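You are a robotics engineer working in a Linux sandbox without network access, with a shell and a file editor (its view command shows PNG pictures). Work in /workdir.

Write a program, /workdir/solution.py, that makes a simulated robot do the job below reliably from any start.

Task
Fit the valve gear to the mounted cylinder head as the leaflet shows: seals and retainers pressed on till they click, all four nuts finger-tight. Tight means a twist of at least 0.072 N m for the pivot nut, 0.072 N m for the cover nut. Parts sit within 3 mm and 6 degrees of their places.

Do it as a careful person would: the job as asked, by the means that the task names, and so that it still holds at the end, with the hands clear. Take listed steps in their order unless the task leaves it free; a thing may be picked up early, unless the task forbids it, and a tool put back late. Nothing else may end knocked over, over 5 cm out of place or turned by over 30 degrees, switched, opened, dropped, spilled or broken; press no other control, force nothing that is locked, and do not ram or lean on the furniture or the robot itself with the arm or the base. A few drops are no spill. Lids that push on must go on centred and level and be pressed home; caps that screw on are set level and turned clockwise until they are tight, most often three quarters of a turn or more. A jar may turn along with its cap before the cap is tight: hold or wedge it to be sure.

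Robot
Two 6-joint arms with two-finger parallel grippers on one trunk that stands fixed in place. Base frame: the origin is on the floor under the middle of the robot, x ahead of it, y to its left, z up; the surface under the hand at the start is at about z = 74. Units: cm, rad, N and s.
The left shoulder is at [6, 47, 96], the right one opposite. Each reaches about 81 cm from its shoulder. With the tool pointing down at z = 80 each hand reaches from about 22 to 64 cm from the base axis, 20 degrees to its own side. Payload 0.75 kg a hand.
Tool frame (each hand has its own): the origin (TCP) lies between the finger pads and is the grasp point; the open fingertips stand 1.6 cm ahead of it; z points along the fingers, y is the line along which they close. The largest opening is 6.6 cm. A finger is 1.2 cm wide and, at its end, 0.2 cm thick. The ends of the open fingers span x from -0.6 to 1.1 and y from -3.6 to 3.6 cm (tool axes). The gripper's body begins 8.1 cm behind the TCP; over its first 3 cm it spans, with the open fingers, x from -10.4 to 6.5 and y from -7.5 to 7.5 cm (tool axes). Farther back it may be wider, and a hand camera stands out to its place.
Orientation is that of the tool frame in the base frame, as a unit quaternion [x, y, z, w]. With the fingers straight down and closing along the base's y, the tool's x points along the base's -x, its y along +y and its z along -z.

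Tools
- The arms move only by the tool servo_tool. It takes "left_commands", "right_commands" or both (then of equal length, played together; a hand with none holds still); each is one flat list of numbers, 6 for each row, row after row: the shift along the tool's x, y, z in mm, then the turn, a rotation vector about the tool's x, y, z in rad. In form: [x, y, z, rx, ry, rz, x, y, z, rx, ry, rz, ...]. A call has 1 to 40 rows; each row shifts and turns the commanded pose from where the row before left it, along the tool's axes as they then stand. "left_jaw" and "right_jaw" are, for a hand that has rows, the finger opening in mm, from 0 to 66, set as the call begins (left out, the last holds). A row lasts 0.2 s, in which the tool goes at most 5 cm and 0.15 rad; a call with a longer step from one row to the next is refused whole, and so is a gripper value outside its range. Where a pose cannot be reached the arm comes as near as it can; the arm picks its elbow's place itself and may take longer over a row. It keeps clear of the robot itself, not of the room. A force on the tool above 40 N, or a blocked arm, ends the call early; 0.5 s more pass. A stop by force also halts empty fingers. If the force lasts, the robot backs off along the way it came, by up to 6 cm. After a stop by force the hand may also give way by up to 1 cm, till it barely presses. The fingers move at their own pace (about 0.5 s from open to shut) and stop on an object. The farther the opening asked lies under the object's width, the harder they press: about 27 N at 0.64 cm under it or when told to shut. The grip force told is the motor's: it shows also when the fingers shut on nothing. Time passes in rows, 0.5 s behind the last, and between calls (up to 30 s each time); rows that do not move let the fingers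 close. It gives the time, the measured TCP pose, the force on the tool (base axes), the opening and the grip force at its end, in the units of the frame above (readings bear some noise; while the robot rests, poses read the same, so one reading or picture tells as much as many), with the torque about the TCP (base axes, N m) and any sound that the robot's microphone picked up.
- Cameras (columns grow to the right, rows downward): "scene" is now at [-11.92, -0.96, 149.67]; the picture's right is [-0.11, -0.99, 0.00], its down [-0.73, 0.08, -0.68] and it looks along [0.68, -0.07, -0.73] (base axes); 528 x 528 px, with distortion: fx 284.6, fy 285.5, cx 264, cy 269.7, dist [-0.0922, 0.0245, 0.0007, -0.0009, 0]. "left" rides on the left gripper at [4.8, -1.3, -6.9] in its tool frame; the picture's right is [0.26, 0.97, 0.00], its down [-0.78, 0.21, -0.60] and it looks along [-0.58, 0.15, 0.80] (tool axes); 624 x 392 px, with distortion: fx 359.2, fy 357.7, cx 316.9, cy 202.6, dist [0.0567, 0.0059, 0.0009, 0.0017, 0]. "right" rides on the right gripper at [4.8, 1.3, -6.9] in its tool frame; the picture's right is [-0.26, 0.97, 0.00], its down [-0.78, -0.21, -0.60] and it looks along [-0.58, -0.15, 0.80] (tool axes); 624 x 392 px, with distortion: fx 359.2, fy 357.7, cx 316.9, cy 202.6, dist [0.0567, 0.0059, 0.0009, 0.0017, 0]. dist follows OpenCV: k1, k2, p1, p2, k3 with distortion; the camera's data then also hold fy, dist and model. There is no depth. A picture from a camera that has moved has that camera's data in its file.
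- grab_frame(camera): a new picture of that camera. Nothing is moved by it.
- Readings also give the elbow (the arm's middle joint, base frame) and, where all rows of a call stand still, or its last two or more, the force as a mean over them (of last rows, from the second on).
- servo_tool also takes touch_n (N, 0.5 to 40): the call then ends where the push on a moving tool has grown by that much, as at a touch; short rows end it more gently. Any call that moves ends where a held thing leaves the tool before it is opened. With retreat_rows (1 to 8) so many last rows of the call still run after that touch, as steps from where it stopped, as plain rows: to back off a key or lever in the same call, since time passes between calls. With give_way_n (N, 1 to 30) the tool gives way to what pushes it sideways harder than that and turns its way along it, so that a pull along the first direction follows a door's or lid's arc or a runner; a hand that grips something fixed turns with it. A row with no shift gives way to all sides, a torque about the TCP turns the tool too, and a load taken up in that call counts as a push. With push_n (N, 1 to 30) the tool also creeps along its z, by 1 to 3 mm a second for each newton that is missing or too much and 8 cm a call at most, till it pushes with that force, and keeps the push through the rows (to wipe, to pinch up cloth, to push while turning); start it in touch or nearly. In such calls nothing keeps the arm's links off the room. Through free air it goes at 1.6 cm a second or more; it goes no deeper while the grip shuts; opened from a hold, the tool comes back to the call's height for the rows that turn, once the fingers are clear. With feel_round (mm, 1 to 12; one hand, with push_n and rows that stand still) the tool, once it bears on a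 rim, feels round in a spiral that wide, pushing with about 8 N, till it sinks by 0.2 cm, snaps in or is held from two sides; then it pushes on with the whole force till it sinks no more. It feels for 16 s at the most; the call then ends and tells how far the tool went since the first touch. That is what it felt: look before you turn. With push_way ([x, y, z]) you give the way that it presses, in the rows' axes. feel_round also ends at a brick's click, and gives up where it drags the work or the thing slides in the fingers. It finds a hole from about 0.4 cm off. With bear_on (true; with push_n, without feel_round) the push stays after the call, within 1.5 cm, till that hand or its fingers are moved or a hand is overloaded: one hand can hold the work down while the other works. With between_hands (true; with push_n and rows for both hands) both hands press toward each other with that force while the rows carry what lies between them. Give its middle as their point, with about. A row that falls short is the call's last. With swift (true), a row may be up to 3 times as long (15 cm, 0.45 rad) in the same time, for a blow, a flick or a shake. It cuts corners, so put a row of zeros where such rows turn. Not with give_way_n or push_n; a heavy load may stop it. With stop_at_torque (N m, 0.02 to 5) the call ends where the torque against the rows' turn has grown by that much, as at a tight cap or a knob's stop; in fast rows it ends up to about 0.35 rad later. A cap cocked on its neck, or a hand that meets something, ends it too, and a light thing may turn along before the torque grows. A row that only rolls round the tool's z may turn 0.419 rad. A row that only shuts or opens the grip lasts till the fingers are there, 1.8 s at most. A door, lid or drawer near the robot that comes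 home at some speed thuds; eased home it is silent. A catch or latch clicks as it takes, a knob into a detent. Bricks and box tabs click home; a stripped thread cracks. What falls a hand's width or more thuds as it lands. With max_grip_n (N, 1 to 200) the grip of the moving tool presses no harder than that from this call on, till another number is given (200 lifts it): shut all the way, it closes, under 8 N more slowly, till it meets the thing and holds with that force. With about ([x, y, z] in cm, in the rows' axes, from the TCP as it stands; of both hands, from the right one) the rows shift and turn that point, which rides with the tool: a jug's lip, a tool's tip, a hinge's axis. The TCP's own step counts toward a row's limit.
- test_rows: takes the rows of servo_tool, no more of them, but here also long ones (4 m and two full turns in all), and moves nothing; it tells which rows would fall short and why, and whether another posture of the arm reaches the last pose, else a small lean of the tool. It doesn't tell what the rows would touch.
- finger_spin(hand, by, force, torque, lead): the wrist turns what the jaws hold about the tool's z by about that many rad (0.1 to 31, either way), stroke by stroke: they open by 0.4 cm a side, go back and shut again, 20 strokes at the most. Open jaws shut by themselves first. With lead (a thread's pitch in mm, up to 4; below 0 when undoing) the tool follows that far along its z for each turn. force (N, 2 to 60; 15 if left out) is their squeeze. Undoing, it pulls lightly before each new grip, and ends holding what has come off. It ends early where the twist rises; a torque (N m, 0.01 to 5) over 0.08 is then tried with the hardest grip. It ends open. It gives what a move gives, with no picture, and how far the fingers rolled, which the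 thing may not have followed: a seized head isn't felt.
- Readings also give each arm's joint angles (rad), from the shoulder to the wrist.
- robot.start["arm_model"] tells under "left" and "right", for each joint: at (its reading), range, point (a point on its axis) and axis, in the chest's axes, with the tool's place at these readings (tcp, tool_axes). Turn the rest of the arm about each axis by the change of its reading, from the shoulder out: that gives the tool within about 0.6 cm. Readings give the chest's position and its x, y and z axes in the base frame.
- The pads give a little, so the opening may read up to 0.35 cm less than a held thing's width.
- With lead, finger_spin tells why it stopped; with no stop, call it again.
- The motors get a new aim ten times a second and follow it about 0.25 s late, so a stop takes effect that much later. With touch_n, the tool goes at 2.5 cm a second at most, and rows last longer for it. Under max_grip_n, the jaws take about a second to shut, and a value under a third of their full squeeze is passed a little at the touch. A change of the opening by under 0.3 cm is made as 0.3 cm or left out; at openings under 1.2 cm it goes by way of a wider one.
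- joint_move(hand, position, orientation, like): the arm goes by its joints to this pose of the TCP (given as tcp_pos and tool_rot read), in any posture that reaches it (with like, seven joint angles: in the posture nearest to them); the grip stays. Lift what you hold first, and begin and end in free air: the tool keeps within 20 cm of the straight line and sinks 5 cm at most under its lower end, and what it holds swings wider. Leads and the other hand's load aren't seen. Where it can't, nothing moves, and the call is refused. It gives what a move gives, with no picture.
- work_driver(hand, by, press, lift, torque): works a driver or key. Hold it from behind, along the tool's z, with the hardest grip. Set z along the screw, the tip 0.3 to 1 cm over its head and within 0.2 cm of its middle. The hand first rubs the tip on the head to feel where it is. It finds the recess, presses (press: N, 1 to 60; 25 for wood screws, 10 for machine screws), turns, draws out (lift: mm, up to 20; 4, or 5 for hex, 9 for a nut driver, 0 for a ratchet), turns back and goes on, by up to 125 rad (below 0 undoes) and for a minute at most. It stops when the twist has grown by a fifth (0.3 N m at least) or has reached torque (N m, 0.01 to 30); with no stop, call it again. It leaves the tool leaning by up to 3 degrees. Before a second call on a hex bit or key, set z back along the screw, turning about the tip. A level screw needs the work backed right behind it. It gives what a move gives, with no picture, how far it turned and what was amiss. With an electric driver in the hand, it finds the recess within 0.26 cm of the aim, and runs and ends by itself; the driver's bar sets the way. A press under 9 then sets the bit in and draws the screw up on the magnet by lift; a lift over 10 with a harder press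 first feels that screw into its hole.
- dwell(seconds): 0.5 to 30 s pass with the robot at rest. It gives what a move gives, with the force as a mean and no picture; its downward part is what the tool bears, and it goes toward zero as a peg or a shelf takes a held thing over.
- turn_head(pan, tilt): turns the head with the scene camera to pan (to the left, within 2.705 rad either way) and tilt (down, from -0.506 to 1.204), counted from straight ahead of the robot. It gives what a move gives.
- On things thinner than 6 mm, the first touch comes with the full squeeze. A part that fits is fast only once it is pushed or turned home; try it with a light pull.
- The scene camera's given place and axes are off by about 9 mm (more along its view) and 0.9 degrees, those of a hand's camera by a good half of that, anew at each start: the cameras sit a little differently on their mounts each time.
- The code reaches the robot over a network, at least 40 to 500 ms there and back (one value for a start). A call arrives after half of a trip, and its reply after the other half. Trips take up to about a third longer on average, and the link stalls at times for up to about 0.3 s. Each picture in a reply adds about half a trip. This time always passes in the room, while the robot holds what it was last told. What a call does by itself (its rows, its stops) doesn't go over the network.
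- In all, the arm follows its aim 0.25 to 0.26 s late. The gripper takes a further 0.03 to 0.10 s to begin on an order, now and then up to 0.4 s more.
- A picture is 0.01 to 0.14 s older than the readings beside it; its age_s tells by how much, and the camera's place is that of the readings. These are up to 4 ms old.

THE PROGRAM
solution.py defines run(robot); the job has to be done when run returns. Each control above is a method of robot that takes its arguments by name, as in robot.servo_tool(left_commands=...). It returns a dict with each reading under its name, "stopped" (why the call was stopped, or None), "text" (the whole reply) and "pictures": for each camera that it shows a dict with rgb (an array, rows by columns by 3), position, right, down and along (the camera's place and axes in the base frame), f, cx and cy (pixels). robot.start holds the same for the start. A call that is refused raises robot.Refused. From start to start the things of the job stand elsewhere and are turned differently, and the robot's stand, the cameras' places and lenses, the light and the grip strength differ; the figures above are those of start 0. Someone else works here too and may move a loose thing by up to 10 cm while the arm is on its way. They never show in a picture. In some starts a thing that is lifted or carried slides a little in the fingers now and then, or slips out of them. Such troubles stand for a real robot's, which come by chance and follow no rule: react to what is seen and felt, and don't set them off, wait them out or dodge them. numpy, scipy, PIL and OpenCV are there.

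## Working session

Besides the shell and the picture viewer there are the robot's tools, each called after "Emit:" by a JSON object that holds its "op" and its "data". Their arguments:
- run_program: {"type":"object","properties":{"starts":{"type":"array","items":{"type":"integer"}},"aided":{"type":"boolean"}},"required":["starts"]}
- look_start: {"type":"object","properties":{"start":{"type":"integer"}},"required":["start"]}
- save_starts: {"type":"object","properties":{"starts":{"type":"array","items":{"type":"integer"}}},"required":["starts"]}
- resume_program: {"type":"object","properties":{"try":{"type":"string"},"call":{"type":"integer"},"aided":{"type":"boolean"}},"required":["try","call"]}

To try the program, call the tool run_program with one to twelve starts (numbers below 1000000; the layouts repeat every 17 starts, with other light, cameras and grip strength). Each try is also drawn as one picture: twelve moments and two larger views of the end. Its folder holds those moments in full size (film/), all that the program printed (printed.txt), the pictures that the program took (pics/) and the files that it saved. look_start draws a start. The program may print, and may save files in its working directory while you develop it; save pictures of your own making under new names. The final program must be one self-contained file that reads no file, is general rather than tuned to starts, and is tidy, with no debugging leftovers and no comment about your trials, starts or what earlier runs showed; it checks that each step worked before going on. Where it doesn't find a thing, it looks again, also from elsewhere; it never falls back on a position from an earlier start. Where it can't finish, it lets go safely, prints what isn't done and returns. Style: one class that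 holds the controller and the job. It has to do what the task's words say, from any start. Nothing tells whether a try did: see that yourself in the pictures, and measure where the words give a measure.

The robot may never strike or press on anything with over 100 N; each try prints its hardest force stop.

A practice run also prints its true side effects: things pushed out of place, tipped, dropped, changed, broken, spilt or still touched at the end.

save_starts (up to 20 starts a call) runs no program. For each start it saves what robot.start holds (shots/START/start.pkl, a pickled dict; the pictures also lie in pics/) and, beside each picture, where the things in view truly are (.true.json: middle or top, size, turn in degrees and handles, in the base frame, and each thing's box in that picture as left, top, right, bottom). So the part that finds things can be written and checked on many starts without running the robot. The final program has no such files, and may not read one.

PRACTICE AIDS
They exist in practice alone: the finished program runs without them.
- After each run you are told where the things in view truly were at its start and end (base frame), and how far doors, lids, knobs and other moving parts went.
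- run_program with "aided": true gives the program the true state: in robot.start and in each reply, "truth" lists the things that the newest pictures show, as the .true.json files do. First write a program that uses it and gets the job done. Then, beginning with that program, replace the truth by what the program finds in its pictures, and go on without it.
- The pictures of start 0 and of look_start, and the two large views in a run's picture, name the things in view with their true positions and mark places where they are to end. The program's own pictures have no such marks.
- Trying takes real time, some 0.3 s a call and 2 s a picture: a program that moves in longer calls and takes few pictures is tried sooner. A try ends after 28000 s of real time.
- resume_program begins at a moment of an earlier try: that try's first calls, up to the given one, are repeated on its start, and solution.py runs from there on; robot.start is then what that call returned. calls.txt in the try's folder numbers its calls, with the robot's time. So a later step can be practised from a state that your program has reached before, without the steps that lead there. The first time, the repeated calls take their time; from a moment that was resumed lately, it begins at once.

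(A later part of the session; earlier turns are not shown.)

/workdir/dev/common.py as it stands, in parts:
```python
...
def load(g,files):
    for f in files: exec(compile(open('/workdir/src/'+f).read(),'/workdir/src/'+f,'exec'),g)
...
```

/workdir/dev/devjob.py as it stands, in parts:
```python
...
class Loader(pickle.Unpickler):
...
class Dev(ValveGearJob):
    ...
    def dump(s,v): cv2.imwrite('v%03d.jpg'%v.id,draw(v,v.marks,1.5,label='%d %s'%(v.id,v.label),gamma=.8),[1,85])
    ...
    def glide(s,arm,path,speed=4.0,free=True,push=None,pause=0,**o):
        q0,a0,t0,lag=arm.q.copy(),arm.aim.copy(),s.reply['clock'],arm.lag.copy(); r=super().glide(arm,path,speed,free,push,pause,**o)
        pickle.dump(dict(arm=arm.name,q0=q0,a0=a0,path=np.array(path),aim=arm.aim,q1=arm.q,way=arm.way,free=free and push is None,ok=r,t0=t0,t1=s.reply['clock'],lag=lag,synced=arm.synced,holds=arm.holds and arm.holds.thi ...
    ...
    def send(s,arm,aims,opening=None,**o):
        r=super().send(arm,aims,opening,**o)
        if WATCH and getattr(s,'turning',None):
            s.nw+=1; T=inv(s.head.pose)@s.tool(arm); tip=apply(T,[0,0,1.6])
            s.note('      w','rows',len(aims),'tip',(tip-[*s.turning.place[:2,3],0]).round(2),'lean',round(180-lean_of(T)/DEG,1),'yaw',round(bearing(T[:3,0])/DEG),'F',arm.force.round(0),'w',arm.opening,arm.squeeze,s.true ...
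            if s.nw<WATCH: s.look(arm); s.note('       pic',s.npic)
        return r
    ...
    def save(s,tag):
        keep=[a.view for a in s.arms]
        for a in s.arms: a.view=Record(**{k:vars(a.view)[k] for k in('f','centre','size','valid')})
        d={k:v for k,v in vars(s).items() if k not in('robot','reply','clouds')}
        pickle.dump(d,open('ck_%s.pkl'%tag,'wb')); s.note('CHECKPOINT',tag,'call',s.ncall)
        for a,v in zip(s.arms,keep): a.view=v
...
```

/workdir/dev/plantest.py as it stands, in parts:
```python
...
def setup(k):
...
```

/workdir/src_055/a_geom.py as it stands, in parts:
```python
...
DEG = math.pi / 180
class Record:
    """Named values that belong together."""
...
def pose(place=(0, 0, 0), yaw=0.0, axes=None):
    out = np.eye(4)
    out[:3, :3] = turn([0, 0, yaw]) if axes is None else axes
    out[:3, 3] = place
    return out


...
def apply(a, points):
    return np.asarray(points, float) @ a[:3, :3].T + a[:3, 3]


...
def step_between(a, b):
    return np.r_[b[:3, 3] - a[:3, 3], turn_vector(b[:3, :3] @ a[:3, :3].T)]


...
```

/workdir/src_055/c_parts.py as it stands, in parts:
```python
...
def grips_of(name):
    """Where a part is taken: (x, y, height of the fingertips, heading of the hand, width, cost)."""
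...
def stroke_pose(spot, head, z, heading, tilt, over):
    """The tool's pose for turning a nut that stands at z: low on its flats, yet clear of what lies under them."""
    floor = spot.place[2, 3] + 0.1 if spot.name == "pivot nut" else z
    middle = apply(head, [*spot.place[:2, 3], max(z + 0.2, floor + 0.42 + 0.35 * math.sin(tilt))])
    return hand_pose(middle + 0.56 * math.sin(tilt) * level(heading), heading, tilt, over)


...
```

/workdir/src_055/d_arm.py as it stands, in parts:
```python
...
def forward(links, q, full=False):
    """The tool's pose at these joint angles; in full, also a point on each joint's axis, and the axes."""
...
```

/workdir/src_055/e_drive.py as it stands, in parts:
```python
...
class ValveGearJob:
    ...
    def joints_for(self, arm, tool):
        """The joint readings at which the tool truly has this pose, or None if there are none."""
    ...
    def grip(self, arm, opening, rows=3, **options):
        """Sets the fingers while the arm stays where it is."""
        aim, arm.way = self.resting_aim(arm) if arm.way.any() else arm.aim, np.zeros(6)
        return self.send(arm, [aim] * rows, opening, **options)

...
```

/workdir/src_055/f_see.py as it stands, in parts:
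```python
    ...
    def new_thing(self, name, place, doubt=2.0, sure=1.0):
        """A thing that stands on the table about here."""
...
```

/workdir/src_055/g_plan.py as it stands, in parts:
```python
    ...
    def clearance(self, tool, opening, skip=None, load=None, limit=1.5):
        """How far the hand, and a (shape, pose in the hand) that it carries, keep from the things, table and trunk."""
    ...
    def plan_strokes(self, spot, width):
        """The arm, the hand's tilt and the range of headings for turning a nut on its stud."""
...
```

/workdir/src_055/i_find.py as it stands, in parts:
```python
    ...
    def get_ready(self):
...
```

```bash
cd /workdir && sed -n 1,280p src/e_drive.py; cat /tmp/mq.py
```

```text
# ----------------------------------------------------------------------------- the job

# A joint trails its command by bias + way * play + load * sag + way * |load| * drag (degrees, N m).
LAG = np.array([[0, 0.14, 0, 0], [0, 0.45, -0.13, 0.06], [0, 0.42, -0.05, 0], [0, 0.15, -0.6, 0], [0, 0.2, -0.3, 0],
                [0, 0.12, 0, 0]]) * DEG
LAG_SPREAD = np.array([[0.1, 0.05, 0, 0], [0.4, 0.25, 0.04, 0.03], [0.3, 0.2, 0.06, 0.02], [0.15, 0.05, 0.3, 0],
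                       [0.2, 0.08, 0.3, 0], [0.2, 0.05, 0, 0]]) * DEG
LAG_NOISE = np.array([0.06, 0.1, 0.13, 0.12, 0.13, 0.14]) * DEG
COMMAND_NOISE = np.repeat([0.07, 0.15 * DEG], 3)
GIVE = np.array([0.33, 0.33, 0.3, 0.6, 0.55, 1.0]) * DEG
SHOULDER = 12.9  # a shoulder lifts by a degree a row for each N m that its load stays below this

# What the readings miss: six joint offsets, three joints' bending, the base's place, the hand's seat.
ERROR_SPREAD = np.r_[np.array([1.2, 1.2, 1.5, 4, 4, 5, 0.05, 0.1, 0.3]) * DEG, [0.15] * 3, [0.08] * 3, [0.3 * DEG] * 3]
BENDING = [1, 2, 4]


class Trouble(Exception):
    """A step did not go as planned."""


SETBACKS = (Trouble, ValueError, LookupError, cv2.error)


class ValveGearJob:
    """Drives both arms by their cameras and fits the valve gear, part by part."""

    def __init__(self, robot):
        self.robot, self.reply, self.sounds = robot, robot.start, []
        self.forms = part_forms()
        self.clouds = {name: cloud_of(form) for name, form in self.forms.items()}
        self.shell = cloud_of(shape(fingers_form(6.6, True).solids[-4:]), 1.5)
        self.things, self.sightings, self.seats, self.head = [], [], assembly(None), None
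        self.shunned, self.tried = collections.Counter(), None
        self.lost_at, self.dropped, self.barren = None, set(), []
        self.arms = [self.new_arm(name, 18 * k) for k, name in enumerate(("left", "right"))]
        self.belief = np.diag(np.tile(ERROR_SPREAD, 2) ** 2)
        self.take_in(robot.start)

    def new_arm(self, name, first):
        start = self.robot.start
        links = links_of(start["arm_model"][name], np.array(start["chest position"]))
        mount = inv(self.read_pose(start, name)) @ view_of(start["pictures"][name]).read
        return Record(name=name, links=links, side=np.sign(links.shoulder[1]), mount=mount, error=np.zeros(18),
                      slots=np.arange(first, first + 18), lag=LAG.copy(), lag_cover=[np.diag(s ** 2) for s in LAG_SPREAD],
                      aim=None, command=None, way=np.zeros(6), synced=False, holds=None, parked=False, bench=np.array([150.0, 120.0, 84.0]))

    def partner(self, arm):
        return next(other for other in self.arms if other is not arm)

    # ------------------------------------------------------------------------ readings

    @staticmethod
    def read_pose(reply, name):
        return pose(reply[name + "_tcp_pos"], axes=Rotation.from_quat(reply[name + "_tool_rot"]).as_matrix())

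    def call(self, control, **arguments):
        try:
            reply = getattr(self.robot, control)(**arguments)
        except self.robot.Refused as refusal:
            raise Trouble(f"the robot refused a call ({refusal})") from refusal
        self.take_in(reply)
        return reply

    def take_in(self, reply):
        self.reply = reply
        self.sounds += [word for word in ("click", "snap", "thud", "crack") if word in reply["text"]]
        weights = np.repeat([100, 700], 3)
        for arm in self.arms:
            q = np.array(reply[arm.name + "_joint angles"])[JOINTS] * arm.links.signs
            miss = step_between(forward(arm.links, q), self.read_pose(reply, arm.name)) * weights
            rates = jacobian_of(arm.links, q) * weights[:, None]
            arm.q = q + np.linalg.solve(rates.T @ rates + np.eye(6) * 1500 ** 2, rates.T @ miss)
            arm.opening, arm.squeeze = reply[arm.name + "_grip_width"], reply[arm.name + "_finger_force"]
            arm.force = np.array(reply.get(arm.name + "_mean force", reply[arm.name + "_contact_force"]))

    # ------------------------------------------------------------- where the hands truly are

    @staticmethod
    def joint_error(arm, q):
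        error = arm.error[:6].copy()
        error[BENDING] += arm.error[6:9] * weight_on(arm.links, q)[BENDING]
        return error

    def tool(self, arm, q=None):
        q = arm.q if q is None else q
        place = shifted(forward(arm.links, q + self.joint_error(arm, q)), arm.error[9:12])
        return place @ nudged(np.eye(4), arm.error[12:])

    def joints_for(self, arm, tool):
        """The joint readings at which the tool truly has this pose, or None if there are none."""
        q = inverse(arm.links, shifted(tool @ inv(nudged(np.eye(4), arm.error[12:])), -arm.error[9:12]))
        if q is not None:
            q = wrap(q - self.joint_error(arm, q - arm.error[:6]))
            if np.all((q > arm.links.limits[:, 0] + 0.02) & (q < arm.links.limits[:, 1] - 0.02)) and q[2] > 0.33:
                return q
        return None

    def joints_near(self, arm, tool):
        """Like joints_for, but leans the tool a little about its fingertips where that brings it within reach."""
        tip = apply(tool, [0, 0, 1.6])
        for angle in np.arange(0, 7, 1.5) * DEG:
            for axis in np.vstack([np.eye(3), -np.eye(3)]):
                swing = turn(axis * angle)
                q = self.joints_for(arm, pose(tip - swing @ tip, axes=swing) @ tool)
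                if q is not None:
                    return q
        return None

    def error_rates(self, arm, q, point):
        """How a pose seen at this point moves with each of the arm's errors."""
        tool, points, axes = forward(arm.links, q + self.joint_error(arm, q), True)
        joints = np.vstack([np.cross(axes, point - points).T, axes.T])
        return np.c_[joints, (joints * weight_on(arm.links, q))[:, BENDING], np.eye(6)[:, :3],
                     carried_to(point, tool[:3, 3]) @ np.kron(np.eye(2), tool[:3, :3])]

    # ------------------------------------------------------------------------- motion

    @staticmethod
    def lag_terms(arm, q, way):
        load = weight_on(arm.links, q)
        return np.c_[np.ones(6), way, load, way * np.abs(load)]

    def lag_at(self, arm, q, way):
        return np.sum(arm.lag * self.lag_terms(arm, q, way), 1)

    def resting_aim(self, arm):
        """The joint commands under which the arm stays where it is."""
        return arm.q + self.lag_at(arm, arm.q, np.zeros(6))

    @staticmethod
    def doubt_lag(arm):
        for cover, noise in zip(arm.lag_cover, LAG_NOISE):
            cover[0, 0] += (4 * noise) ** 2

    def learn_lag(self, arm, distance):
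        """After a move through free air, updates how far each joint trails its command."""
        terms = self.lag_terms(arm, arm.q, arm.way)
        noise = LAG_NOISE ** 2 + np.linalg.pinv(jacobian_of(arm.links, arm.q)) ** 2 @ COMMAND_NOISE ** 2
        for j, cover in enumerate(arm.lag_cover):
            cover[0, 0] += (LAG_NOISE[j] * (0.2 + 0.04 * min(distance, 25))) ** 2
            if abs(arm.way[j]) > 0.95:
                gain = cover @ terms[j] / (terms[j] @ cover @ terms[j] + noise[j])
                arm.lag[j] += gain * np.clip(arm.aim[j] - arm.q[j] - arm.lag[j] @ terms[j], -1.5 * DEG, 1.5 * DEG)
                cover -= np.outer(gain, terms[j] @ cover)
        arm.lag[:, 1] = arm.lag[:, 1].clip(0.3 * LAG[:, 1], 2.5 * LAG[:, 1])

    def sync(self, arm, q=None):
        """Commands the arm by an absolute pose, so that its command is known exactly again."""
        q = self.resting_aim(arm) if q is None else q
        place, arm.synced = forward(arm.links, q), True
        self.call("joint_move", hand=arm.name, position=place[:3, 3].tolist(),
                  orientation=Rotation.from_matrix(place[:3, :3]).as_quat().tolist(),
                  like=np.insert(q * arm.links.signs, 2, 0).tolist())
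        arm.aim, arm.command = q, place

    def send(self, arm, aims, opening=None, **options):
        """Plays joint commands, a row each; tells whether they ran through."""
        rows = []
        for aim in aims:
            start, goal = arm.command, forward(arm.links, aim)
            step = step_between(start, goal)
            count = int(max(norm(step[:3]) / 4.8, norm(step[3:]) / 0.145)) + 1
            for k in range(count):
                rest = inv(arm.command) @ nudged(start, step * (k + 1) / count)
                shift, swing = np.round(rest[:3, 3], 2), np.round(turn_vector(rest), 3)
                rows.append([*shift * 10, *swing])
                arm.command = arm.command @ pose(shift, axes=turn(swing))
        if opening is not None:
            options[arm.name + "_jaw"] = float(np.clip(opening * 10, 0, 66))
        arm.aim, arm.parked = aims[-1], False
        for first in range(0, len(rows), 40):
            reply = self.call("servo_tool", **{arm.name + "_commands": np.ravel(rows[first:first + 40]).tolist()}, **options)
            stopped = reply["stopped"] or "commanded pose" in reply["text"] or "out of reach" in reply["text"]
            if stopped:
                arm.aim, arm.synced = self.resting_aim(arm), False
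                arm.command = forward(arm.links, arm.aim)
                self.doubt_lag(arm)
            if arm.holds and ("left the tool" in reply["text"] or arm.opening < 0.4 * arm.holds.hold.width):
                self.tried = None
                raise Trouble(f"the {arm.holds.thing.name} has left the fingers")
            if stopped:
                return False
        return True

    def glide(self, arm, path, speed=4.0, free=True, push=None, pause=0, **options):
        """Moves through joint waypoints, leading each joint by its lag; speed is in cm a row."""
        path = np.array([arm.q, *path])
        poses = [forward(arm.links, q) for q in path]
        steps = np.array([step_between(a, b) for a, b in zip(poses, poses[1:])])
        spare = SHOULDER - np.abs([weight_on(arm.links, q)[1] for q in path[1:]])
        spare -= 1.5 * bool(arm.holds and arm.holds.thing.name == "cover")
        lengths = np.max([np.linalg.norm(steps[:, :3], axis=1), np.linalg.norm(steps[:, 3:], axis=1) * 28,
                          np.abs(np.diff(path, axis=0)).max(1) * 24,
                          -np.diff(path[:, 1]) / DEG / np.maximum(spare, 0.25) * speed], 0)
        marks = np.r_[0, np.cumsum(lengths + 1e-9)]
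        count = int(marks[-1] / speed + (2.5 if marks[-1] > 2 * speed else 1.0))
        pace = np.minimum(np.minimum(np.arange(count) + 0.6, count - np.arange(count) - 0.4), 2)
        middle, edge = self.lag_at(arm, arm.q, np.zeros(6)), self.lag_at(arm, arm.q, np.ones(6))
        moving = np.ptp(path, axis=0) > 0.35 * LAG_NOISE
        way, last, aims = ((arm.aim - arm.q - middle) / (edge - middle)).clip(-1, 1), arm.q, []
        for mark in np.cumsum(pace) / pace.sum() * marks[-1]:
            q = np.array([np.interp(mark, marks, column) for column in path.T])
            way, last, lead = (way + (q - last) / (0.2 * LAG_NOISE)).clip(-1, 1) * moving, q, 0
            if push is not None:
                lead = GIVE * (jacobian_of(arm.links, q)[:3].T @ push) / 100
                way = (lead / (0.1 * DEG)).clip(-1, 1)
            aims.append(q + self.lag_at(arm, q, way) + lead)
        arm.way = way
        done = self.send(arm, [arm.aim] * pause + aims, **options)
        if free and push is None:
            if not done:
                raise Trouble("the arm was stopped on its way")
            self.learn_lag(arm, marks[-1])
        return done

    def line(self, arm, goals, start=None):
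        """Joint waypoints along straight lines through the tool poses, or None if they leave the reach."""
        here, path = self.tool(arm) if start is None else start, []
        for goal in goals:
            step = step_between(here, goal)
            count = int(max(norm(step[:3]) / 1.0, norm(step[3:]) / 0.1)) + 1
            path += [self.joints_near(arm, blend(here, goal, (k + 1) / count)) for k in range(count)]
            here = goal
        if any(q is None for q in path) or np.abs(np.diff([path[0], *path], axis=0)).max() > 0.8:
            return None
        return path

    def slide(self, arm, *goals, speed=1.5, **options):
        path = self.line(arm, goals)
        if path is None:
            raise Trouble("a pose is out of reach")
        return self.glide(arm, path, speed, **options)

    def wiggle(self, arm, goal, radius, loops):
        """Moves to a pose while the wrist draws small circles."""
        end, count = self.joints_near(arm, goal), 8 * loops
        if end is None:
            raise Trouble("a pose is out of reach")
        path, angles = np.linspace(arm.q, end, count + 1)[1:], np.arange(1, count + 1) * math.pi / 4
        swing = radius / arm.links.hand * np.minimum(np.minimum(angles / 4, (angles[-1] - angles) / 2), 1)
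        path[:, 3] += swing * np.sin(angles) / max(math.sin(end[4]), 0.4)
        path[:, 4] += swing * np.cos(angles)
        return self.glide(arm, path, max(radius, norm(step_between(self.tool(arm), goal)[:3]) / count), free=False)

    def settle(self, arm, goal, across, height, point=(0, 0, 1.4), turned=1.2 * DEG, tries=5, free=True):
        """Corrects the tool till a point that rides with it lies where the goal has it, asking less with each try."""
        lag, misses = arm.lag.copy(), []
        for count in range(tries + 1):
            here, slack = self.tool(arm), 1.25 ** count
            miss = apply(goal, point) - apply(here, point)
            misses.append(norm(miss))
            if count >= 3 and misses[-1] > max(0.8 * misses[0], 0.35):
                arm.lag = lag
                if free and misses[-1] > 0.55:
                    raise Trouble("something holds the hand back")
                return
            if count == tries or max(norm(miss[:2]) / across, abs(miss[2]) / height,
                                     norm(step_between(here, goal)[3:]) / turned) < slack:
                return
            end = self.joints_near(arm, goal)
            if count and misses[-1] > 0.25 * slack and end is not None:
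                arm.lag[:, 0] += 0.7 * (end - arm.q).clip(-1.5 * DEG, 1.5 * DEG)
                self.doubt_lag(arm)
            self.slide(arm, goal, speed=0.6, free=free)

    def grip(self, arm, opening, rows=3, **options):
        """Sets the fingers while the arm stays where it is."""
        aim, arm.way = self.resting_aim(arm) if arm.way.any() else arm.aim, np.zeros(6)
        return self.send(arm, [aim] * rows, opening, **options)

    def shut(self, arm, force):
        """Closes the fingers with this force, and waits till they stand still."""
        for _ in range(8):
            was = arm.opening
            self.grip(arm, 0, 4, max_grip_n=force)
            if was - arm.opening < 0.03:
                break
import sys; sys.path.insert(0,'/workdir/dev')
exec(open('/workdir/dev/devjob.py').read())
def moves(run):
    f=open('/workdir/runs/%s/moves.pkl'%run,'rb'); out=[]
    while 1:
        try: out.append(Loader(f).load())
        except EOFError: return out
run=sys.argv[1]; t0,t1=map(float,sys.argv[2:4])
for m in moves(run):
    if t0<m['t0']<t1: print('%.0f'%m['t0'],m['arm'],m['by'],len(m['path']),'goal',np.degrees(m['path'][-1]).round(1),'got-goal',np.degrees(m['q1']-m['path'][-1]).round(1),'aim-goal',np.degrees(m['aim']-m['path'][-1]).round(1),m['ok'])
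print(np.degrees(m['links']['limits']).T)
```

```bash
cd /workdir && cat > /tmp/mc.py <<'EOF'
import sys; sys.path.insert(0,'/workdir/dev')
exec(open('/workdir/dev/devjob.py').read())
np.set_printoptions(linewidth=200,suppress=True)
def moves(run):
    f=open('/workdir/runs/%s/moves.pkl'%run,'rb'); out=[]
    while 1:
        try: out.append(Loader(f).load())
        except EOFError: return out
if __name__=='__main__':
  run=sys.argv[1]; t0,t1=map(float,sys.argv[2:4])
  for m in moves(run):
    if t0<m['t0']<t1:
        L=Record(**m['links']); tip=lambda q:apply(forward(L,q),[0,0,1.6]); g=tip(m['path'][-1])
        print('%.0f'%m['t0'],m['by'][:6],'from',((tip(m['q0'])-g)*10).round(0),'end',((tip(m['q1'])-g)*10).round(0),'dq',np.degrees(m['path'][-1]-m['q0'])[:3].round(1),'miss',np.degrees(m['q1']-m['path'][-1])[:3].round(1),'lead',np.degrees(m['aim']-m['path'][-1])[:3].round(1),'way',m['way'][:3].round(1))
  print(np.degrees(m['lag']).round(2))
EOF
OMP_NUM_THREADS=1 python3 /tmp/mc.py 055_start146 1585 1660; grep -E "^ *(76[0-9]|77[0-9]) " runs/055_start146/calls.txt | cut -c1-250 | head -5
```

```text
1585 travel from [-45.  -9.  24.] end [ 0.  2. -1.] dq [ -7.7  26.1 -45.1] miss [ 0.1 -0.2  0.7] lead [-0.  -0.5 -0.4] way [-1.  1. -1.]
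1590 tighte from [-1.  1. 13.] end [ -1.  -1. -12.] dq [-0.1  0.1  2.3] miss [ 0.   1.2 -0.1] lead [-0.1 -0.5  0.4] way [-1.  1.  1.]
1592 settle from [-1. -1. -9.] end [-0.  0. -0.] dq [-0.  -1.4  1.1] miss [0. 0. 0.] lead [ 0.  -3.3  0.4] way [-0. -1.  1.]
1595 swing_ from [-2.  1.  3.] end [-0. -0.  2.] dq [ 1.3 -3.6  7.4] miss [ 0.1 -0.2  0.1] lead [ 0.2 -3.3  0.4] way [ 1. -1.  1.]
1597 swing_ from [-1.  2.  3.] end [ 0. -1.  1.] dq [ 2.2  1.8 -3.1] miss [-0.   0.5 -1.2] lead [ 0.2 -0.6 -0.4] way [ 1.  1. -1.]
1600 swing_ from [ 2. -4. -0.] end [ 0. -0. -1.] dq [-3.4  0.9 -1.3] miss [0.1 0.1 0.1] lead [-0.1 -0.6 -0.4] way [-1.  1. -1.]
1608 swing_ from [-0. -0. -6.] end [-0. -0. -0.] dq [-0.1  0.2 -1.5] miss [ 0.1 -0.   0.2] lead [-0.1 -0.6 -0.4] way [-1.  1. -1.]
1612 swing_ from [-0. -1. -8.] end [ 0. -0. -0.] dq [-0.1 -0.9  0.5] miss [ 0.  -0.2  0.4] lead [-0.1 -3.3  0.4] way [-1. -1.  1.]
1616 swing_ from [-0. -1. -5.] end [ 0. -0. -1.] dq [-0.1  0.3 -1.5] miss [ 0.   0.5 -0.8] lead [-0.1 -0.6 -0.4] way [-1.  1. -1.]
1619 swing_ from [ 0.  1. 12.] end [ 2. -1.  8.] dq [ 1.3 -3.3  8.6] miss [-0.  -0.7 -0.1] lead [ 0.2 -3.3  0.4] way [ 1. -1.  1.]
1620 swing_ from [ 2.  2. 10.] end [ 2. -1.  6.] dq [ 2.1  2.5 -3.4] miss [ 0.   0.  -1.2] lead [ 0.2 -0.6 -0.4] way [ 1.  1. -1.]
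1624 swing_ from [ 5. -3. 10.] end [-0. -0. -1.] dq [-3.5  1.5 -0.6] miss [ 0.1  0.3 -0.4] lead [-0.1 -0.6 -0.4] way [-1.  1. -1.]
1631 swing_ from [1. 0. 5.] end [-1.  0. -4.] dq [-0.1  0.4  0.2] miss [ 0.1 -0.1  1. ] lead [-0.1 -0.6  0.4] way [-1.  1.  1.]
1632 settle from [-1.  0. -4.] end [ 0.  0. -3.] dq [-0.1  0.1 -1. ] miss [0.1 0.  0.6] lead [-0.1 -0.6 -0.4] way [-1.  1. -1.]
1633 settle from [ 0.  0. -3.] end [-0.  0. -2.] dq [-0.1 -0.  -0.6] miss [ 0.  -0.   0.4] lead [-0.1 -2.  -0.8] way [-1.  0. -1.]
1635 swing_ from [-1.  0. -1.] end [-1. -1. -2.] dq [ 1.3 -3.6  6.6] miss [0.  0.2 0. ] lead [ 0.1 -3.3 -0. ] way [ 1. -1.  1.]
1637 swing_ from [-1.  1. -1.] end [-1. -1. -2.] dq [ 2.   1.7 -3.6] miss [-0.  -0.2  0.8] lead [ 0.1 -0.6 -0.8] way [ 1.  1. -1.]
1640 swing_ from [ 1. -4. -1.] end [ 0. -0.  2.] dq [-3.4  1.7 -3. ] miss [ 0.1 -0.1 -0.1] lead [-0.1 -0.6 -0.8] way [-1.  1. -1.]
1644 settle from [ 0. -0.  2.] end [-0. -1. -2.] dq [-0.1  0.1  0.1] miss [0.1 0.  0.3] lead [-0.1 -0.6 -0. ] way [-1.  1.  1.]
1648 swing_ from [-1. -1. -6.] end [ 1. -0.  3.] dq [-0.2 -0.4 -0.2] miss [-0.  -0.1 -0.3] lead [-0.1 -3.3 -0.8] way [-1. -1. -1.]
1649 settle from [ 1. -0.  3.] end [-1. -1. -5.] dq [0.  0.1 0.3] miss [-0.  -0.1  1.1] lead [ 0.1 -0.6 -0. ] way [1. 1. 1.]
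1651 settle from [-1. -1. -5.] end [1. 0. 1.] dq [ 0.   0.1 -1.1] miss [ 0.   1.1 -2.4] lead [ 0.2 -0.5 -1.6] way [ 1.  1. -1.]
1654 swing_ from [1. 2. 8.] end [1. 1. 6.] dq [ 1.2 -4.6 10.4] miss [ 0.1 -0.2 -0.7] lead [ 0.2 -3.2 -0.8] way [ 1. -1.  1.]
1656 swing_ from [1. 3. 8.] end [1. 1. 6.] dq [ 2.   2.1 -2.8] miss [ 0.   0.2 -1.5] lead [ 0.2 -0.5 -1.6] way [ 1.  1. -1.]
1659 swing_ from [ 3. -4.  7.] end [1. 1. 5.] dq [-3.4  1.4 -0.9] miss [ 0.1  0.1 -1.2] lead [-0.1 -0.5 -1.6] way [-1.  1. -1.]
[[ 0.04  0.14  0.    0.  ]
 [-0.17  0.54 -0.14  0.08]
 [-0.15  0.37 -0.08  0.01]
 [-0.05  0.12 -0.53  0.  ]
 [ 0.13  0.19 -0.24  0.  ]
 [ 0.06  0.18  0.    0.  ]]
760 1600.3 s servo_tool
761 1603.9 s servo_tool
762 1606.2 s servo_tool
763 1607.6 s servo_tool
764 1608.6 s servo_tool
```

```bash
cd /workdir && cat > /tmp/mj.py <<'EOF'
exec(open('/tmp/mc.py').read().split("if __name__")[0])
rows=[]
for r in sorted(glob.glob('/workdir/runs/05[45]_start*')):
    M=moves(os.path.basename(r)); R=[]
    for a,b in zip(M,M[1:]):
        if b['by']=='swing_to' and a['arm']==b['arm'] and b['t0']-a['t1']>0.8:
            L=Record(**a['links']); tip=lambda q:apply(forward(L,q),[0,0,1.6])
            R.append([a['q1'][2],(tip(b['q0'])-tip(a['q1']))[2]*10,*np.degrees(b['q0']-a['q1'])[1:3],*a['way'][1:3],*np.degrees(b['a0']-a['aim'])[1:3],int(r[-3:])])
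    R=np.array(R); rows.append(R)
    print(r[-3:],' '.join('%.2f:%d/%.1f'%(lo,k.sum(),np.sqrt(np.mean(R[k,1]**2))) for lo,hi in zip([.3,.5,.6,.7,.8,1,1.3],[.5,.6,.7,.8,1,1.3,3]) for k in [(R[:,0]>lo)&(R[:,0]<=hi)] if k.sum()>3))
R=np.vstack(rows); np.save('/tmp/R.npy',R)
k=(R[:,8]==146)&(R[:,0]<.6); print(R[k][:40,:8].round(1))
EOF
OMP_NUM_THREADS=1 python3 /tmp/mj.py
```

```text
137 0.80:39/1.1 1.00:78/0.5 1.30:40/0.4
138 0.60:97/2.2 0.70:50/2.3 0.80:88/1.6 1.00:63/1.2
143 0.60:19/1.7 0.70:33/1.9 0.80:173/1.2
144 0.50:4/2.8 0.60:16/1.9 0.70:94/1.6 0.80:113/0.8 1.00:37/1.7
133 0.70:40/1.6 0.80:39/1.0 1.00:74/0.6
134 0.80:32/1.5 1.00:48/0.7 1.30:72/0.5
135 0.50:79/4.1 0.60:87/2.4 0.70:107/1.6 0.80:32/0.8
139 0.30:24/2.0 0.50:55/1.9 0.60:20/3.6 0.70:56/1.9 0.80:113/1.4
140 0.60:33/2.9 0.70:77/1.9 0.80:93/0.6
141 0.60:7/3.5 0.70:29/2.2 0.80:44/1.5 1.00:74/0.6
142 0.80:19/0.5 1.00:75/0.4 1.30:60/0.5
145 0.50:91/4.2 0.60:66/2.7 0.70:87/1.6 0.80:75/0.9
146 0.30:64/4.5 0.50:61/4.2 0.60:20/2.1 0.70:82/2.8 0.80:99/1.5
148 0.60:58/1.2 0.70:56/2.4 0.80:39/1.5
149 0.60:21/1.9 0.70:112/1.6 0.80:93/2.0
155 0.60:74/4.4 0.70:37/1.6 0.80:187/1.5
[[ 0.4  2.2 -0.4  0.4 -1.   1.   1.4 -0.4]
 [ 0.5  0.7  0.1 -0.3  1.  -1.  -0.9 -0.8]
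 [ 0.5 -4.1 -0.2  1.1  1.  -1.  -1.3  0.5]
 [ 0.5 -6.1  1.  -1.   1.  -1.  -1.4  0.6]
 [ 0.5 -3.7 -0.   0.7 -1.   1.   1.1  0. ]
 [ 0.5 12.1 -0.5 -1.3  1.  -1.  -0.9 -0.4]
 [ 0.5  5.4 -0.  -0.9  1.  -1.  -1.4 -0.8]
 [ 0.5  7.6 -0.6 -0.1  1.  -1.  -1.1 -0. ]
 [ 0.5 -0.1  0.3 -0.6  0.  -1.  -0.   0.9]
 [ 0.5  4.  -0.  -0.7  1.  -1.  -1.6  1.2]
 [ 0.5 -4.3  0.4 -0.1  1.   1.  -1.3 -0.1]
 [ 0.4  6.5  0.1 -1.5  1.  -1.  -0.2 -2. ]
 [ 0.5  2.3 -0.1 -0.3  1.  -1.  -1.2 -1.1]
 [ 0.5  1.2 -0.3  0.3 -1.   1.   1.4 -0.7]
 [ 0.5  1.5  0.1 -0.4  1.  -1.  -1.1 -0.4]
 [ 0.5  1.4 -0.6  0.9  1.  -1.  -1.8  1.1]
 [ 0.5  0.   0.  -0.1  1.  -1.  -1.5  0.3]
 [ 0.5 -2.6 -0.   0.5  1.  -1.  -2.2  1.8]
 [ 0.5  2.3 -0.1 -0.3 -1.   1.   1.5 -0.6]
 [ 0.5  1.2  0.  -0.3  1.  -1.  -1.2 -0.2]
 [ 0.5 -2.9  0.   0.5  1.  -1.  -1.3  0. ]
 [ 0.5  9.2 -0.5 -0.6  1.  -1.  -0.8 -0.5]
 [ 0.5  1.6  0.4 -1.1  1.  -1.  -1.6  0.7]
 [ 0.5  3.  -0.1 -0.4 -1.   1.   1.2 -0.4]
 [ 0.5  1.3  0.1 -0.4  1.  -1.  -1.9  0.8]
 [ 0.5  0.5 -0.5  0.9  1.  -1.  -1.5  0.5]
 [ 0.5  2.1 -0.  -0.3  1.  -1.  -1.1 -0.1]
 [ 0.5  1.4  0.2 -0.7  1.  -1.  -1.4  0.1]
 [ 0.5 -6.   0.5  0.1  1.  -1.  -1.4  0.1]
 [ 0.5  2.5  0.2 -0.9  1.  -1.  -1.2 -0.1]
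 [ 0.5  1.9  0.3 -1.   1.  -1.  -1.8  0.7]
 [ 0.5  3.6  0.1 -0.9  1.  -1.  -1.7  0.9]
 [ 0.5  6.3  0.2 -1.6  1.  -1.  -1.6  0.2]
 [ 0.5 -0.3  0.2 -0.4  1.  -1.  -1.8  1.2]
 [ 0.5  5.7 -0.  -1.   1.  -1.  -1.  -0.2]
 [ 0.5  2.3  0.5 -1.5  1.  -1.  -1.2 -0.1]
 [ 0.5  1.8  0.3 -1.   1.  -1.  -1.5  0.1]
 [ 0.5  1.4 -0.3  0.4  1.  -1.  -1.9  1.3]
 [ 0.5  3.4 -0.  -0.6  1.  -1.  -1.3 -0.3]
 [ 0.5 -1.1  0.4 -0.5  1.  -1.  -1.7  1. ]]
```

```bash
cd /workdir && OMP_NUM_THREADS=1 python3 /tmp/mc.py 055_start140 1828 1920 | cut -c1-150; cat > /tmp/ps.py <<'EOF'
import os; os.environ['OMP_NUM_THREADS']='1'
exec(open('/workdir/dev/plantest.py').read().split("if __name__")[0])
for k in map(int,sys.argv[1:]):
    J=setup(k); out='L%d %s'%(k,J.head.pose[:2,3])
    J.things=[t for t in J.things if t.name in('head','leaflet')]
    for i,spot in enumerate(J.seats):
        t=J.new_thing(spot.name,J.head.pose@spot.place); t.seat=spot; spot.part=t; J.things.append(t)
        if 'nut' in spot.name:
            p=J.plan_strokes(spot,grips_of(spot.name)[0][4]); T=[stroke_pose(spot,J.head.pose,spot.place[2,3],h,p.tilt,p.over) for h in np.linspace(p.first,p.last,7)]
            q=[J.joints_for(p.arm,x)[2] for x in T]; room=min(J.clearance(x,2.3,t,limit=.5) for x in T)
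            out+=' | %s t%d%s %d>%d q%.2f/%.2f r%.2f'%(p.arm.name[0],round(p.tilt/DEG),'AB'[p.over],p.first/DEG,p.last/DEG,q[0],min(q),room)
    print(out,flush=True)
EOF
python3 /tmp/ps.py 0 1 2 3 4 5 7 8 9 10 11 14
```

```text
1834 swing_ from [-0.  1.  8.] end [ 1. -0.  4.] dq [  2.1 -10.4  21.6] miss [ 0.   0.1 -1.1] lead [ 0.3 -3.1 -0.3] way [ 1. -1.  1.]
1836 swing_ from [5. 3. 3.] end [-0. -1.  4.] dq [ 13.    8.3 -14.8] miss [-0.  -0.4  0.1] lead [ 0.3 -0.3 -1.2] way [ 1.  1. -1.]
1841 swing_ from [-4. -7. 10.] end [-0.  0. -0.] dq [-15.4   1.1  -0.9] miss [ 0.1  1.  -2.1] lead [-0.1 -0.3 -1.2] way [-1.  1. -1.]
1847 swing_ from [1. 1. 7.] end [ 1. -1.  5.] dq [  2.  -10.3  21.2] miss [-0.   0.2 -1.4] lead [ 0.3 -3.1 -0.3] way [ 1. -1.  1.]
1849 swing_ from [5. 3. 4.] end [-0. -2.  5.] dq [ 13.1   8.2 -14.5] miss [ 0.   0.  -0.8] lead [ 0.3 -0.3 -1.2] way [ 1.  1. -1.]
1854 swing_ from [-3. -8. 11.] end [3. 1. 6.] dq [-15.4   0.6   0.3] miss [ 0.  -0.1 -0.9] lead [-0.1 -0.3 -1.2] way [-1.  1. -1.]
1858 settle from [3. 1. 6.] end [3. 1. 6.] dq [-0.   0.1  0.9] miss [ 0.  -0.2 -0.5] lead [-0.1 -0.3 -0.3] way [-1.  1.  1.]
1860 settle from [3. 1. 6.] end [3. 1. 6.] dq [-0.   0.2  0.5] miss [ 0.  -0.3 -0.4] lead [ 0.1 -0.1  0.1] way [-0.  1.  1.]
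1861 settle from [3. 1. 6.] end [3. 1. 6.] dq [-0.   0.3  0.4] miss [ 0.1 -0.5 -0. ] lead [-0.1  0.1  0.4] way [-1.  1.  1.]
1864 swing_ from [1. 3. 6.] end [ 1. -1.  6.] dq [ 2.2 -8.5 17. ] miss [-0.1 -0.2 -0.7] lead [ 0.3 -3.1 -0.3] way [ 1. -1.  1.]
1865 swing_ from [5. 3. 5.] end [-1. -4.  6.] dq [ 13.1   8.6 -15.1] miss [-0.2 -0.5 -0.1] lead [ 0.3 -0.3 -1.2] way [ 1.  1. -1.]
1870 swing_ from [-4. -8. 12.] end [-2.  1. -7.] dq [-15.2   1.3  -0.8] miss [ 0.   0.7 -0.2] lead [-0.1 -0.3 -1.2] way [-1.  1. -1.]
1874 settle from [-2.  1. -7.] end [-2.  2. -6.] dq [-0.  -0.7  0.2] miss [-0.   0.9 -0.7] lead [-0.1 -3.2 -0.3] way [-1. -1.  1.]
1876 settle from [-2.  2. -6.] end [-0.  1. -3.] dq [ 0.  -0.9  0.7] miss [ 0.   0.5 -0.5] lead [ 0.3 -3.8  0.3] way [ 1. -1.  1.]
1877 settle from [-0.  1. -3.] end [ 1. -0. -2.] dq [-0.  -0.5  0.5] miss [ 0.   0.3 -0.3] lead [-0.  -3.8  0.3] way [-1. -1.  1.]
1880 swing_ from [ 0.  2. -1.] end [ 0. -0. -0.] dq [ 2.2 -9.3 17.4] miss [-0.1  0.2 -0.3] lead [ 0.3 -3.7  0.3] way [ 1. -1.  1.]
1882 swing_ from [ 4.  4. -2.] end [ 0. -0. -1.] dq [ 13.1   8.2 -15.5] miss [-0.1 -0.3  0.7] lead [ 0.3 -0.9 -0.6] way [ 1.  1. -1.]
1887 swing_ from [-3. -6.  1.] end [ 0.  0. -4.] dq [-15.2   0.8  -1.8] miss [ 0.1  0.4 -0. ] lead [-0.  -0.9 -0.6] way [-1.  1. -1.]
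1891 settle from [ 0.  0. -4.] end [-0.  1. -3.] dq [-0.1 -0.4  0. ] miss [ 0.   0.5 -0.4] lead [-0.  -3.8 -0.2] way [-1. -1. -0.]
1892 settle from [-0.  1. -3.] end [ 0. -0. -0.] dq [-0.  -0.5  0.4] miss [ 0.  -0.2  0.4] lead [ 0.1 -4.2  0.5] way [-0. -1.  1.]
1895 swing_ from [-0.  2. -0.] end [-0.  0.  0.] dq [ 2.2 -8.8 16.6] miss [ 0.  -0.3  0.4] lead [ 0.3 -4.   0.5] way [ 1. -1.  1.]
1896 swing_ from [ 4.  4. -1.] end [ 0.  0. -0.] dq [ 13.    8.6 -16.2] miss [-0.1 -0.5  1. ] lead [ 0.3 -1.3 -0.4] way [ 1.  1. -1.]
1901 swing_ from [-2. -5. -1.] end [ 0. -1. -1.] dq [-15.2   1.   -2.5] miss [ 0.  -0.1  0.4] lead [-0.  -1.3 -0.4] way [-1.  1. -1.]
1909 swing_ from [ 1. -0. -5.] end [ 0. -0. -1.] dq [-0.1 -0.1 -0.8] miss [ 0.1 -0.1  0.2] lead [-0.  -4.2 -0.4] way [-1. -1. -1.]
1911 swing_ from [ 0.  2. -1.] end [ 0.  0. -0.] dq [ 2.2 -8.6 16.2] miss [-0.  -0.1  0.3] lead [ 0.3 -4.   0.5] way [ 1. -1.  1.]
1913 swing_ from [ 4.  4. -2.] end [-0. -1. -0.] dq [ 13.    8.5 -16.2] miss [-0.1 -0.6  1.3] lead [ 0.3 -1.3 -0.4] way [ 1.  1. -1.]
1918 swing_ from [-2. -7. -2.] end [-0. -0. -2.] dq [-15.3   1.1  -3.2] miss [ 0.  -0.3  0.8] lead [-0.  -1.3 -0.4] way [-1.  1. -1.]
[[-0.11  0.13  0.    0.  ]
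 [-0.06  0.43 -0.13  0.1 ]
 [-0.5   0.55 -0.08  0.01]
 [-0.19  0.18 -0.26  0.  ]
 [ 0.28  0.24 -0.01  0.  ]
 [ 0.17  0.2   0.    0.  ]]
L0 [45. -3.] | r t25A 108>-11 q0.81/0.77 r0.37 | r t5A 128>8 q0.70/0.70 r0.45 | l t15A 7>-112 q0.78/0.71 r0.33 | r t0A 168>48 q0.91/0.91 r0.43
L1 [50. 22.] | l t0A 90>-29 q1.30/1.30 r0.50 | l t0A 90>-29 q1.16/1.16 r0.50 | l t0A 90>-29 q1.37/1.37 r0.43 | l t0A 30>-89 q1.00/1.00 r0.43
L2 [55.  2.] | r t45A 74>14 q0.65/0.60 r0.30 | l t40A -12>-72 q0.81/0.81 r0.31 | l t20A -12>-72 q0.77/0.70 r0.32 | r t30A 74>14 q0.75/0.75 r0.26
L3 [55.  7.] | l t15A 0>-59 q0.60/0.60 r0.25 | l t25A -9>-69 q0.70/0.70 r0.37 | l t20A 20>-99 q0.81/0.69 r0.29 | l t35A -9>-69 q0.72/0.72 r0.26
L4 [50.  7.] | l t5A 17>-102 q0.68/0.66 r0.41 | l t25A 17>-102 q0.71/0.71 r0.36 | l t0A 77>-42 q0.81/0.81 r0.43 | r t30A 80>20 q0.76/0.76 r0.30
L5 [45. -8.] | r t5A 104>-15 q0.83/0.82 r0.50 | r t0A 134>14 q1.02/1.02 r0.50 | r t20A 114>-5 q0.72/0.72 r0.30 | r t0A 164>44 q1.17/1.17 r0.43
L7 [50. -8.] | r t20A 101>-18 q0.74/0.70 r0.41 | r t5A 111>-8 q0.71/0.71 r0.50 | r t20A 81>21 q0.69/0.69 r0.30 | r t0A 161>41 q0.87/0.87 r0.43
L8 [50.  2.] | r t35A 78>18 q0.75/0.72 r0.32 | l t25A -15>-75 q0.72/0.72 r0.37 | l t15A 14>-105 q0.78/0.71 r0.32 | r t35A 108>-11 q0.72/0.72 r0.24
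L9 [55. -3.] | r t35A 71>11 q0.76/0.73 r0.32 | l t50A -15>-75 q0.67/0.67 r0.19 | l t30A -15>-75 q0.76/0.67 r0.27 | r t35A 101>-18 q0.65/0.65 r0.24
L10 [55. -8.] | r t25A 68>8 q0.80/0.78 r0.37 | r t20A 98>-21 q0.52/0.52 r0.23 | r t35A 78>18 q0.76/0.76 r0.26 | r t15A 98>-21 q0.67/0.67 r0.33
L11 [45.  2.] | l t5A 10>-109 q0.69/0.68 r0.46 | l t15A -19>-79 q0.75/0.75 r0.44 | l t0A 70>-49 q0.85/0.85 r0.43 | r t10A 111>-8 q0.70/0.70 r0.36
L14 [ 50. -18.] | r t0A 143>23 q0.99/0.99 r0.50 | r t0A 153>33 q1.17/1.17 r0.50 | r t0A 153>33 q0.78/0.78 r0.43 | r t0A 33>-86 q1.27/1.27 r0.43
```

```bash
cd /workdir && cat > /tmp/q146.py <<'EOF'
exec(open('/tmp/mc.py').read().split("if __name__")[0])
M=[m for m in moves('055_start146') if 1594<m['t0']<1601]
pickle.dump([m['path'] for m in M],open('/workdir/dev/p146.pkl','wb')); print([len(m['path']) for m in M],np.degrees(M[-1]['path'][-1]))
EOF
OMP_NUM_THREADS=1 python3 /tmp/q146.py
cat > solution.py <<'EOF'
import os; os.environ['OMP_NUM_THREADS']=os.environ['OPENBLAS_NUM_THREADS']='1'
exec(open('/workdir/dev/devjob.py').read())
cv2.setNumThreads(1)
def run(robot):
    J=Dev(robot); J.get_ready(); arm=J.arms[1]
    P=[p+[-25*DEG,-4*DEG,0,0,0,0] for p in pickle.load(open('/workdir/dev/p146.pkl','rb'))]; q=P[-1][-1]
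    def show(tag):
        d=step_between(forward(arm.links,q),forward(arm.links,arm.q))
        print(tag,'q',np.degrees(arm.q-q).round(2),'aim',np.degrees(arm.aim-q)[1:3].round(2),'mm',(d[:3]*10).round(1),flush=True)
    J.glide(arm,[q]); show('start')
    for k in range(8):
        for p in P: J.glide(arm,p,4,free=False)
        show('back')
        for i in range(2): J.send(arm,[arm.aim]*5,2.4*i); show('  zero')
        J.grip(arm,2.4,2); show('  centre')
        for i in range(2): J.send(arm,[arm.aim]*5,2.4*i); show('  zero')
EOF
```

```text
[8, 10, 16] [ 33.64  57.76  27.51   9.57  85.32 -35.04]
```

Emit:
{"op": "run_program", "data": {"starts": [146], "aided": true}}

```text
start 146: the program ran to its end; ended at 217 s after 87 calls; force stops 0; side effects: none; picture: runs/056_start146/film.png
truly, at the start (base frame, cm): valve spring middle [37.7, -5.7, 75.5], turned 37.0 degrees; push rod middle [45.5, 16.0, 79.8], turned -90.0 degrees; rocker arm middle [39.2, 4.8, 74.5], turned 101.0 degrees; valve spring middle [49.0, -17.4, 75.5], turned 57.0 degrees; push rod middle [45.5, 12.0, 79.8], turned -90.0 degrees; rocker arm middle [38.1, -31.8, 74.5], turned 106.0 degrees; guide plate middle [51.2, -42.0, 74.8], turned -106.0 degrees; cork gasket middle [58.3, -27.9, 74.9], turned -91.0 degrees; rocker cover middle [64.4, 15.8, 77.5], turned -7.0 degrees; stem seal middle [41.4, -1.0, 74.4], turned -6.0 degrees; stem seal middle [51.1, 3.8, 74.4], turned -166.0 degrees; spring retainer middle [41.7, -21.1, 74.4], turned -85.0 degrees; spring retainer middle [49.9, -24.2, 74.4], turned -87.0 degrees; pivot nut middle [54.1, 13.7, 74.6], turned 7.0 degrees; pivot nut middle [50.5, -30.9, 74.6], turned -28.0 degrees; cover nut middle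 [41.1, 22.2, 74.5], turned -3.0 degrees
truly, at the end (base frame, cm): valve spring middle [37.7, -5.7, 75.5], turned 37.0 degrees; push rod middle [45.5, 16.0, 79.8], turned -90.0 degrees; rocker arm middle [39.2, 4.8, 74.5], turned 101.0 degrees; valve spring middle [49.0, -17.4, 75.5], turned 57.0 degrees; push rod middle [45.5, 12.0, 79.8], turned -90.0 degrees; rocker arm middle [38.1, -31.8, 74.5], turned 106.0 degrees; guide plate middle [51.2, -42.0, 74.8], turned -106.0 degrees; cork gasket middle [58.3, -27.9, 74.9], turned -91.0 degrees; rocker cover middle [64.4, 15.8, 77.5], turned -7.0 degrees; stem seal middle [51.1, 3.8, 74.4], turned -166.0 degrees; spring retainer middle [41.7, -21.1, 74.4], turned -85.0 degrees; spring retainer middle [49.9, -24.2, 74.4], turned -87.0 degrees; pivot nut middle [54.1, 13.7, 74.6], turned 7.0 degrees; pivot nut middle [50.5, -30.9, 74.6], turned -28.0 degrees; cover nut middle [57.1, -17.3, 74.5], turned 16.0 degrees; valve gear leaflet middle [79.6, -19.8, 87.3], turned -84.0 degrees
-0.41 -0.77] mm [-0.6 -0.1 -0.9]
  zero q [-0.04  0.27 -0.36  0.13  0.33 -0.15] aim [-0.41 -0.77] mm [-0.3  0.  -1. ]
  zero q [-0.11  0.44 -0.45  0.25  0.34 -0.23] aim [-0.41 -0.77] mm [-0.  -0.3 -2.2]
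  centre q [-0.13  0.43  0.57  0.24 -0.11 -0.13] aim [-1.21 -0.76] mm [-1.1 -0.8 -7.8]
  zero q [-0.13  0.48  0.68  0.07 -0.24 -0.13] aim [-1.21 -0.76] mm [-0.9 -1.3 -9. ]
  zero q [-0.14  0.43  0.77  0.36 -0.31 -0.53] aim [-1.21 -0.76] mm [-1.  -0.4 -8.7]
back q [ 0.06  0.22 -0.31 -0.15  0.38  0.05] aim [-0.41 -0.77] mm [-0.6  0.  -0.9]
  zero q [ 0.03  0.3  -0.42 -0.05  0.4  -0.05] aim [-0.41 -0.77] mm [-0.4  0.1 -1. ]
  zero q [ 0.01  0.31 -0.42  0.03  0.39 -0.06] aim [-0.41 -0.77] mm [-0.4  0.1 -1.1]
  centre q [ 0.02  0.5   0.48 -0.04 -0.    0.04] aim [-1.34 -0.73] mm [-1.4 -0.1 -8.3]
  zero q [ 0.03  0.4   0.18 -0.17  0.14 -0.13] aim [-1.34 -0.73] mm [-1.  -0.4 -5.6]
  zero q [ 0.02  0.23 -0.81 -0.06  0.96 -0.13] aim [-1.34 -0.73] mm [-1.3 -0.2  1.6]
back q [ 0.06 -0.05  0.16 -0.17  0.09  0.15] aim [-0.41 -0.77] mm [-0.7  0.  -0.6]
  zero q [ 0.03 -0.03  0.15 -0.06  0.07 -0.06] aim [-0.41 -0.77] mm [-0.6  0.  -0.7]
  zero q [ 0.03  0.03  0.08 -0.05  0.08 -0.06] aim [-0.41 -0.77] mm [-0.5  0.  -0.8]
  centre q [ 0.03  0.14  0.45 -0.07 -0.07  0.02] aim [-1.63 -0.23] mm [-1.  -0.1 -4.1]
  zero q [ 0.05 -0.01  0.23 -0.16  0.37 -0.12] aim [-1.63 -0.23] mm [-1.8 -0.3 -1.6]
  zero q [ 0.04 -0.03  0.16 -0.19  0.37 -0.15] aim [-1.63 -0.23] mm [-1.6 -0.5 -1. ]
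back q [ 0.03 -0.29  0.67 -0.06 -0.21 -0.07] aim [-0.41 -0.77] mm [-0.9 -0.1 -0.8]
  zero q [-0.04 -0.08  0.27  0.12 -0.   -0.12] aim [-0.41 -0.77] mm [-0.7 -0.1 -0.7]
  zero q [-0.06 -0.06  0.27  0.23 -0.03 -0.13] aim [-0.41 -0.77] mm [-0.6  0.  -0.8]
  centre q [-0.03  0.12  0.94  0.13 -0.42 -0.07] aim [-1.71 -0.04] mm [-1.  -0.1 -6.4]
  zero q [-0.04  0.08  1.51  0.11 -0.61 -0.36] aim [-1.71 -0.04] mm [-1.9 -0.4 -9.3]
  zero q [-0.04 -0.07  0.92  0.23 -0.22 -0.46] aim [-1.71 -0.04] mm [-1.6  0.1 -4.4]
back q [-0.06 -0.38  0.93  0.12 -0.44 -0.14] aim [-0.41 -0.77] mm [-0.7 -0.4 -1. ]
  zero q [-0.07 -0.16  0.5  -0.07 -0.15 -0.16] aim [-0.41 -0.77] mm [-0.5 -1.1 -1.2]
  zero q [-0.05 -0.05  0.41 -0.07 -0.1  -0.13] aim [-0.41 -0.77] mm [-0.5 -0.9 -1.9]
  centre q [-0.04  0.05  1.31 -0.16 -0.64 -0.15] aim [-1.7  0.1] mm [-1.1 -1.2 -7.9]
  zero q [-0.05  0.07  1.86 -0.17 -0.84 -0.48] aim [-1.7  0.1] mm [ -1.8  -1.5 -11.3]
  zero q [-0.04 -0.01  1.83 -0.03 -0.72 -0.48] aim [-1.7  0.1] mm [ -2.2  -0.9 -10.3]
```

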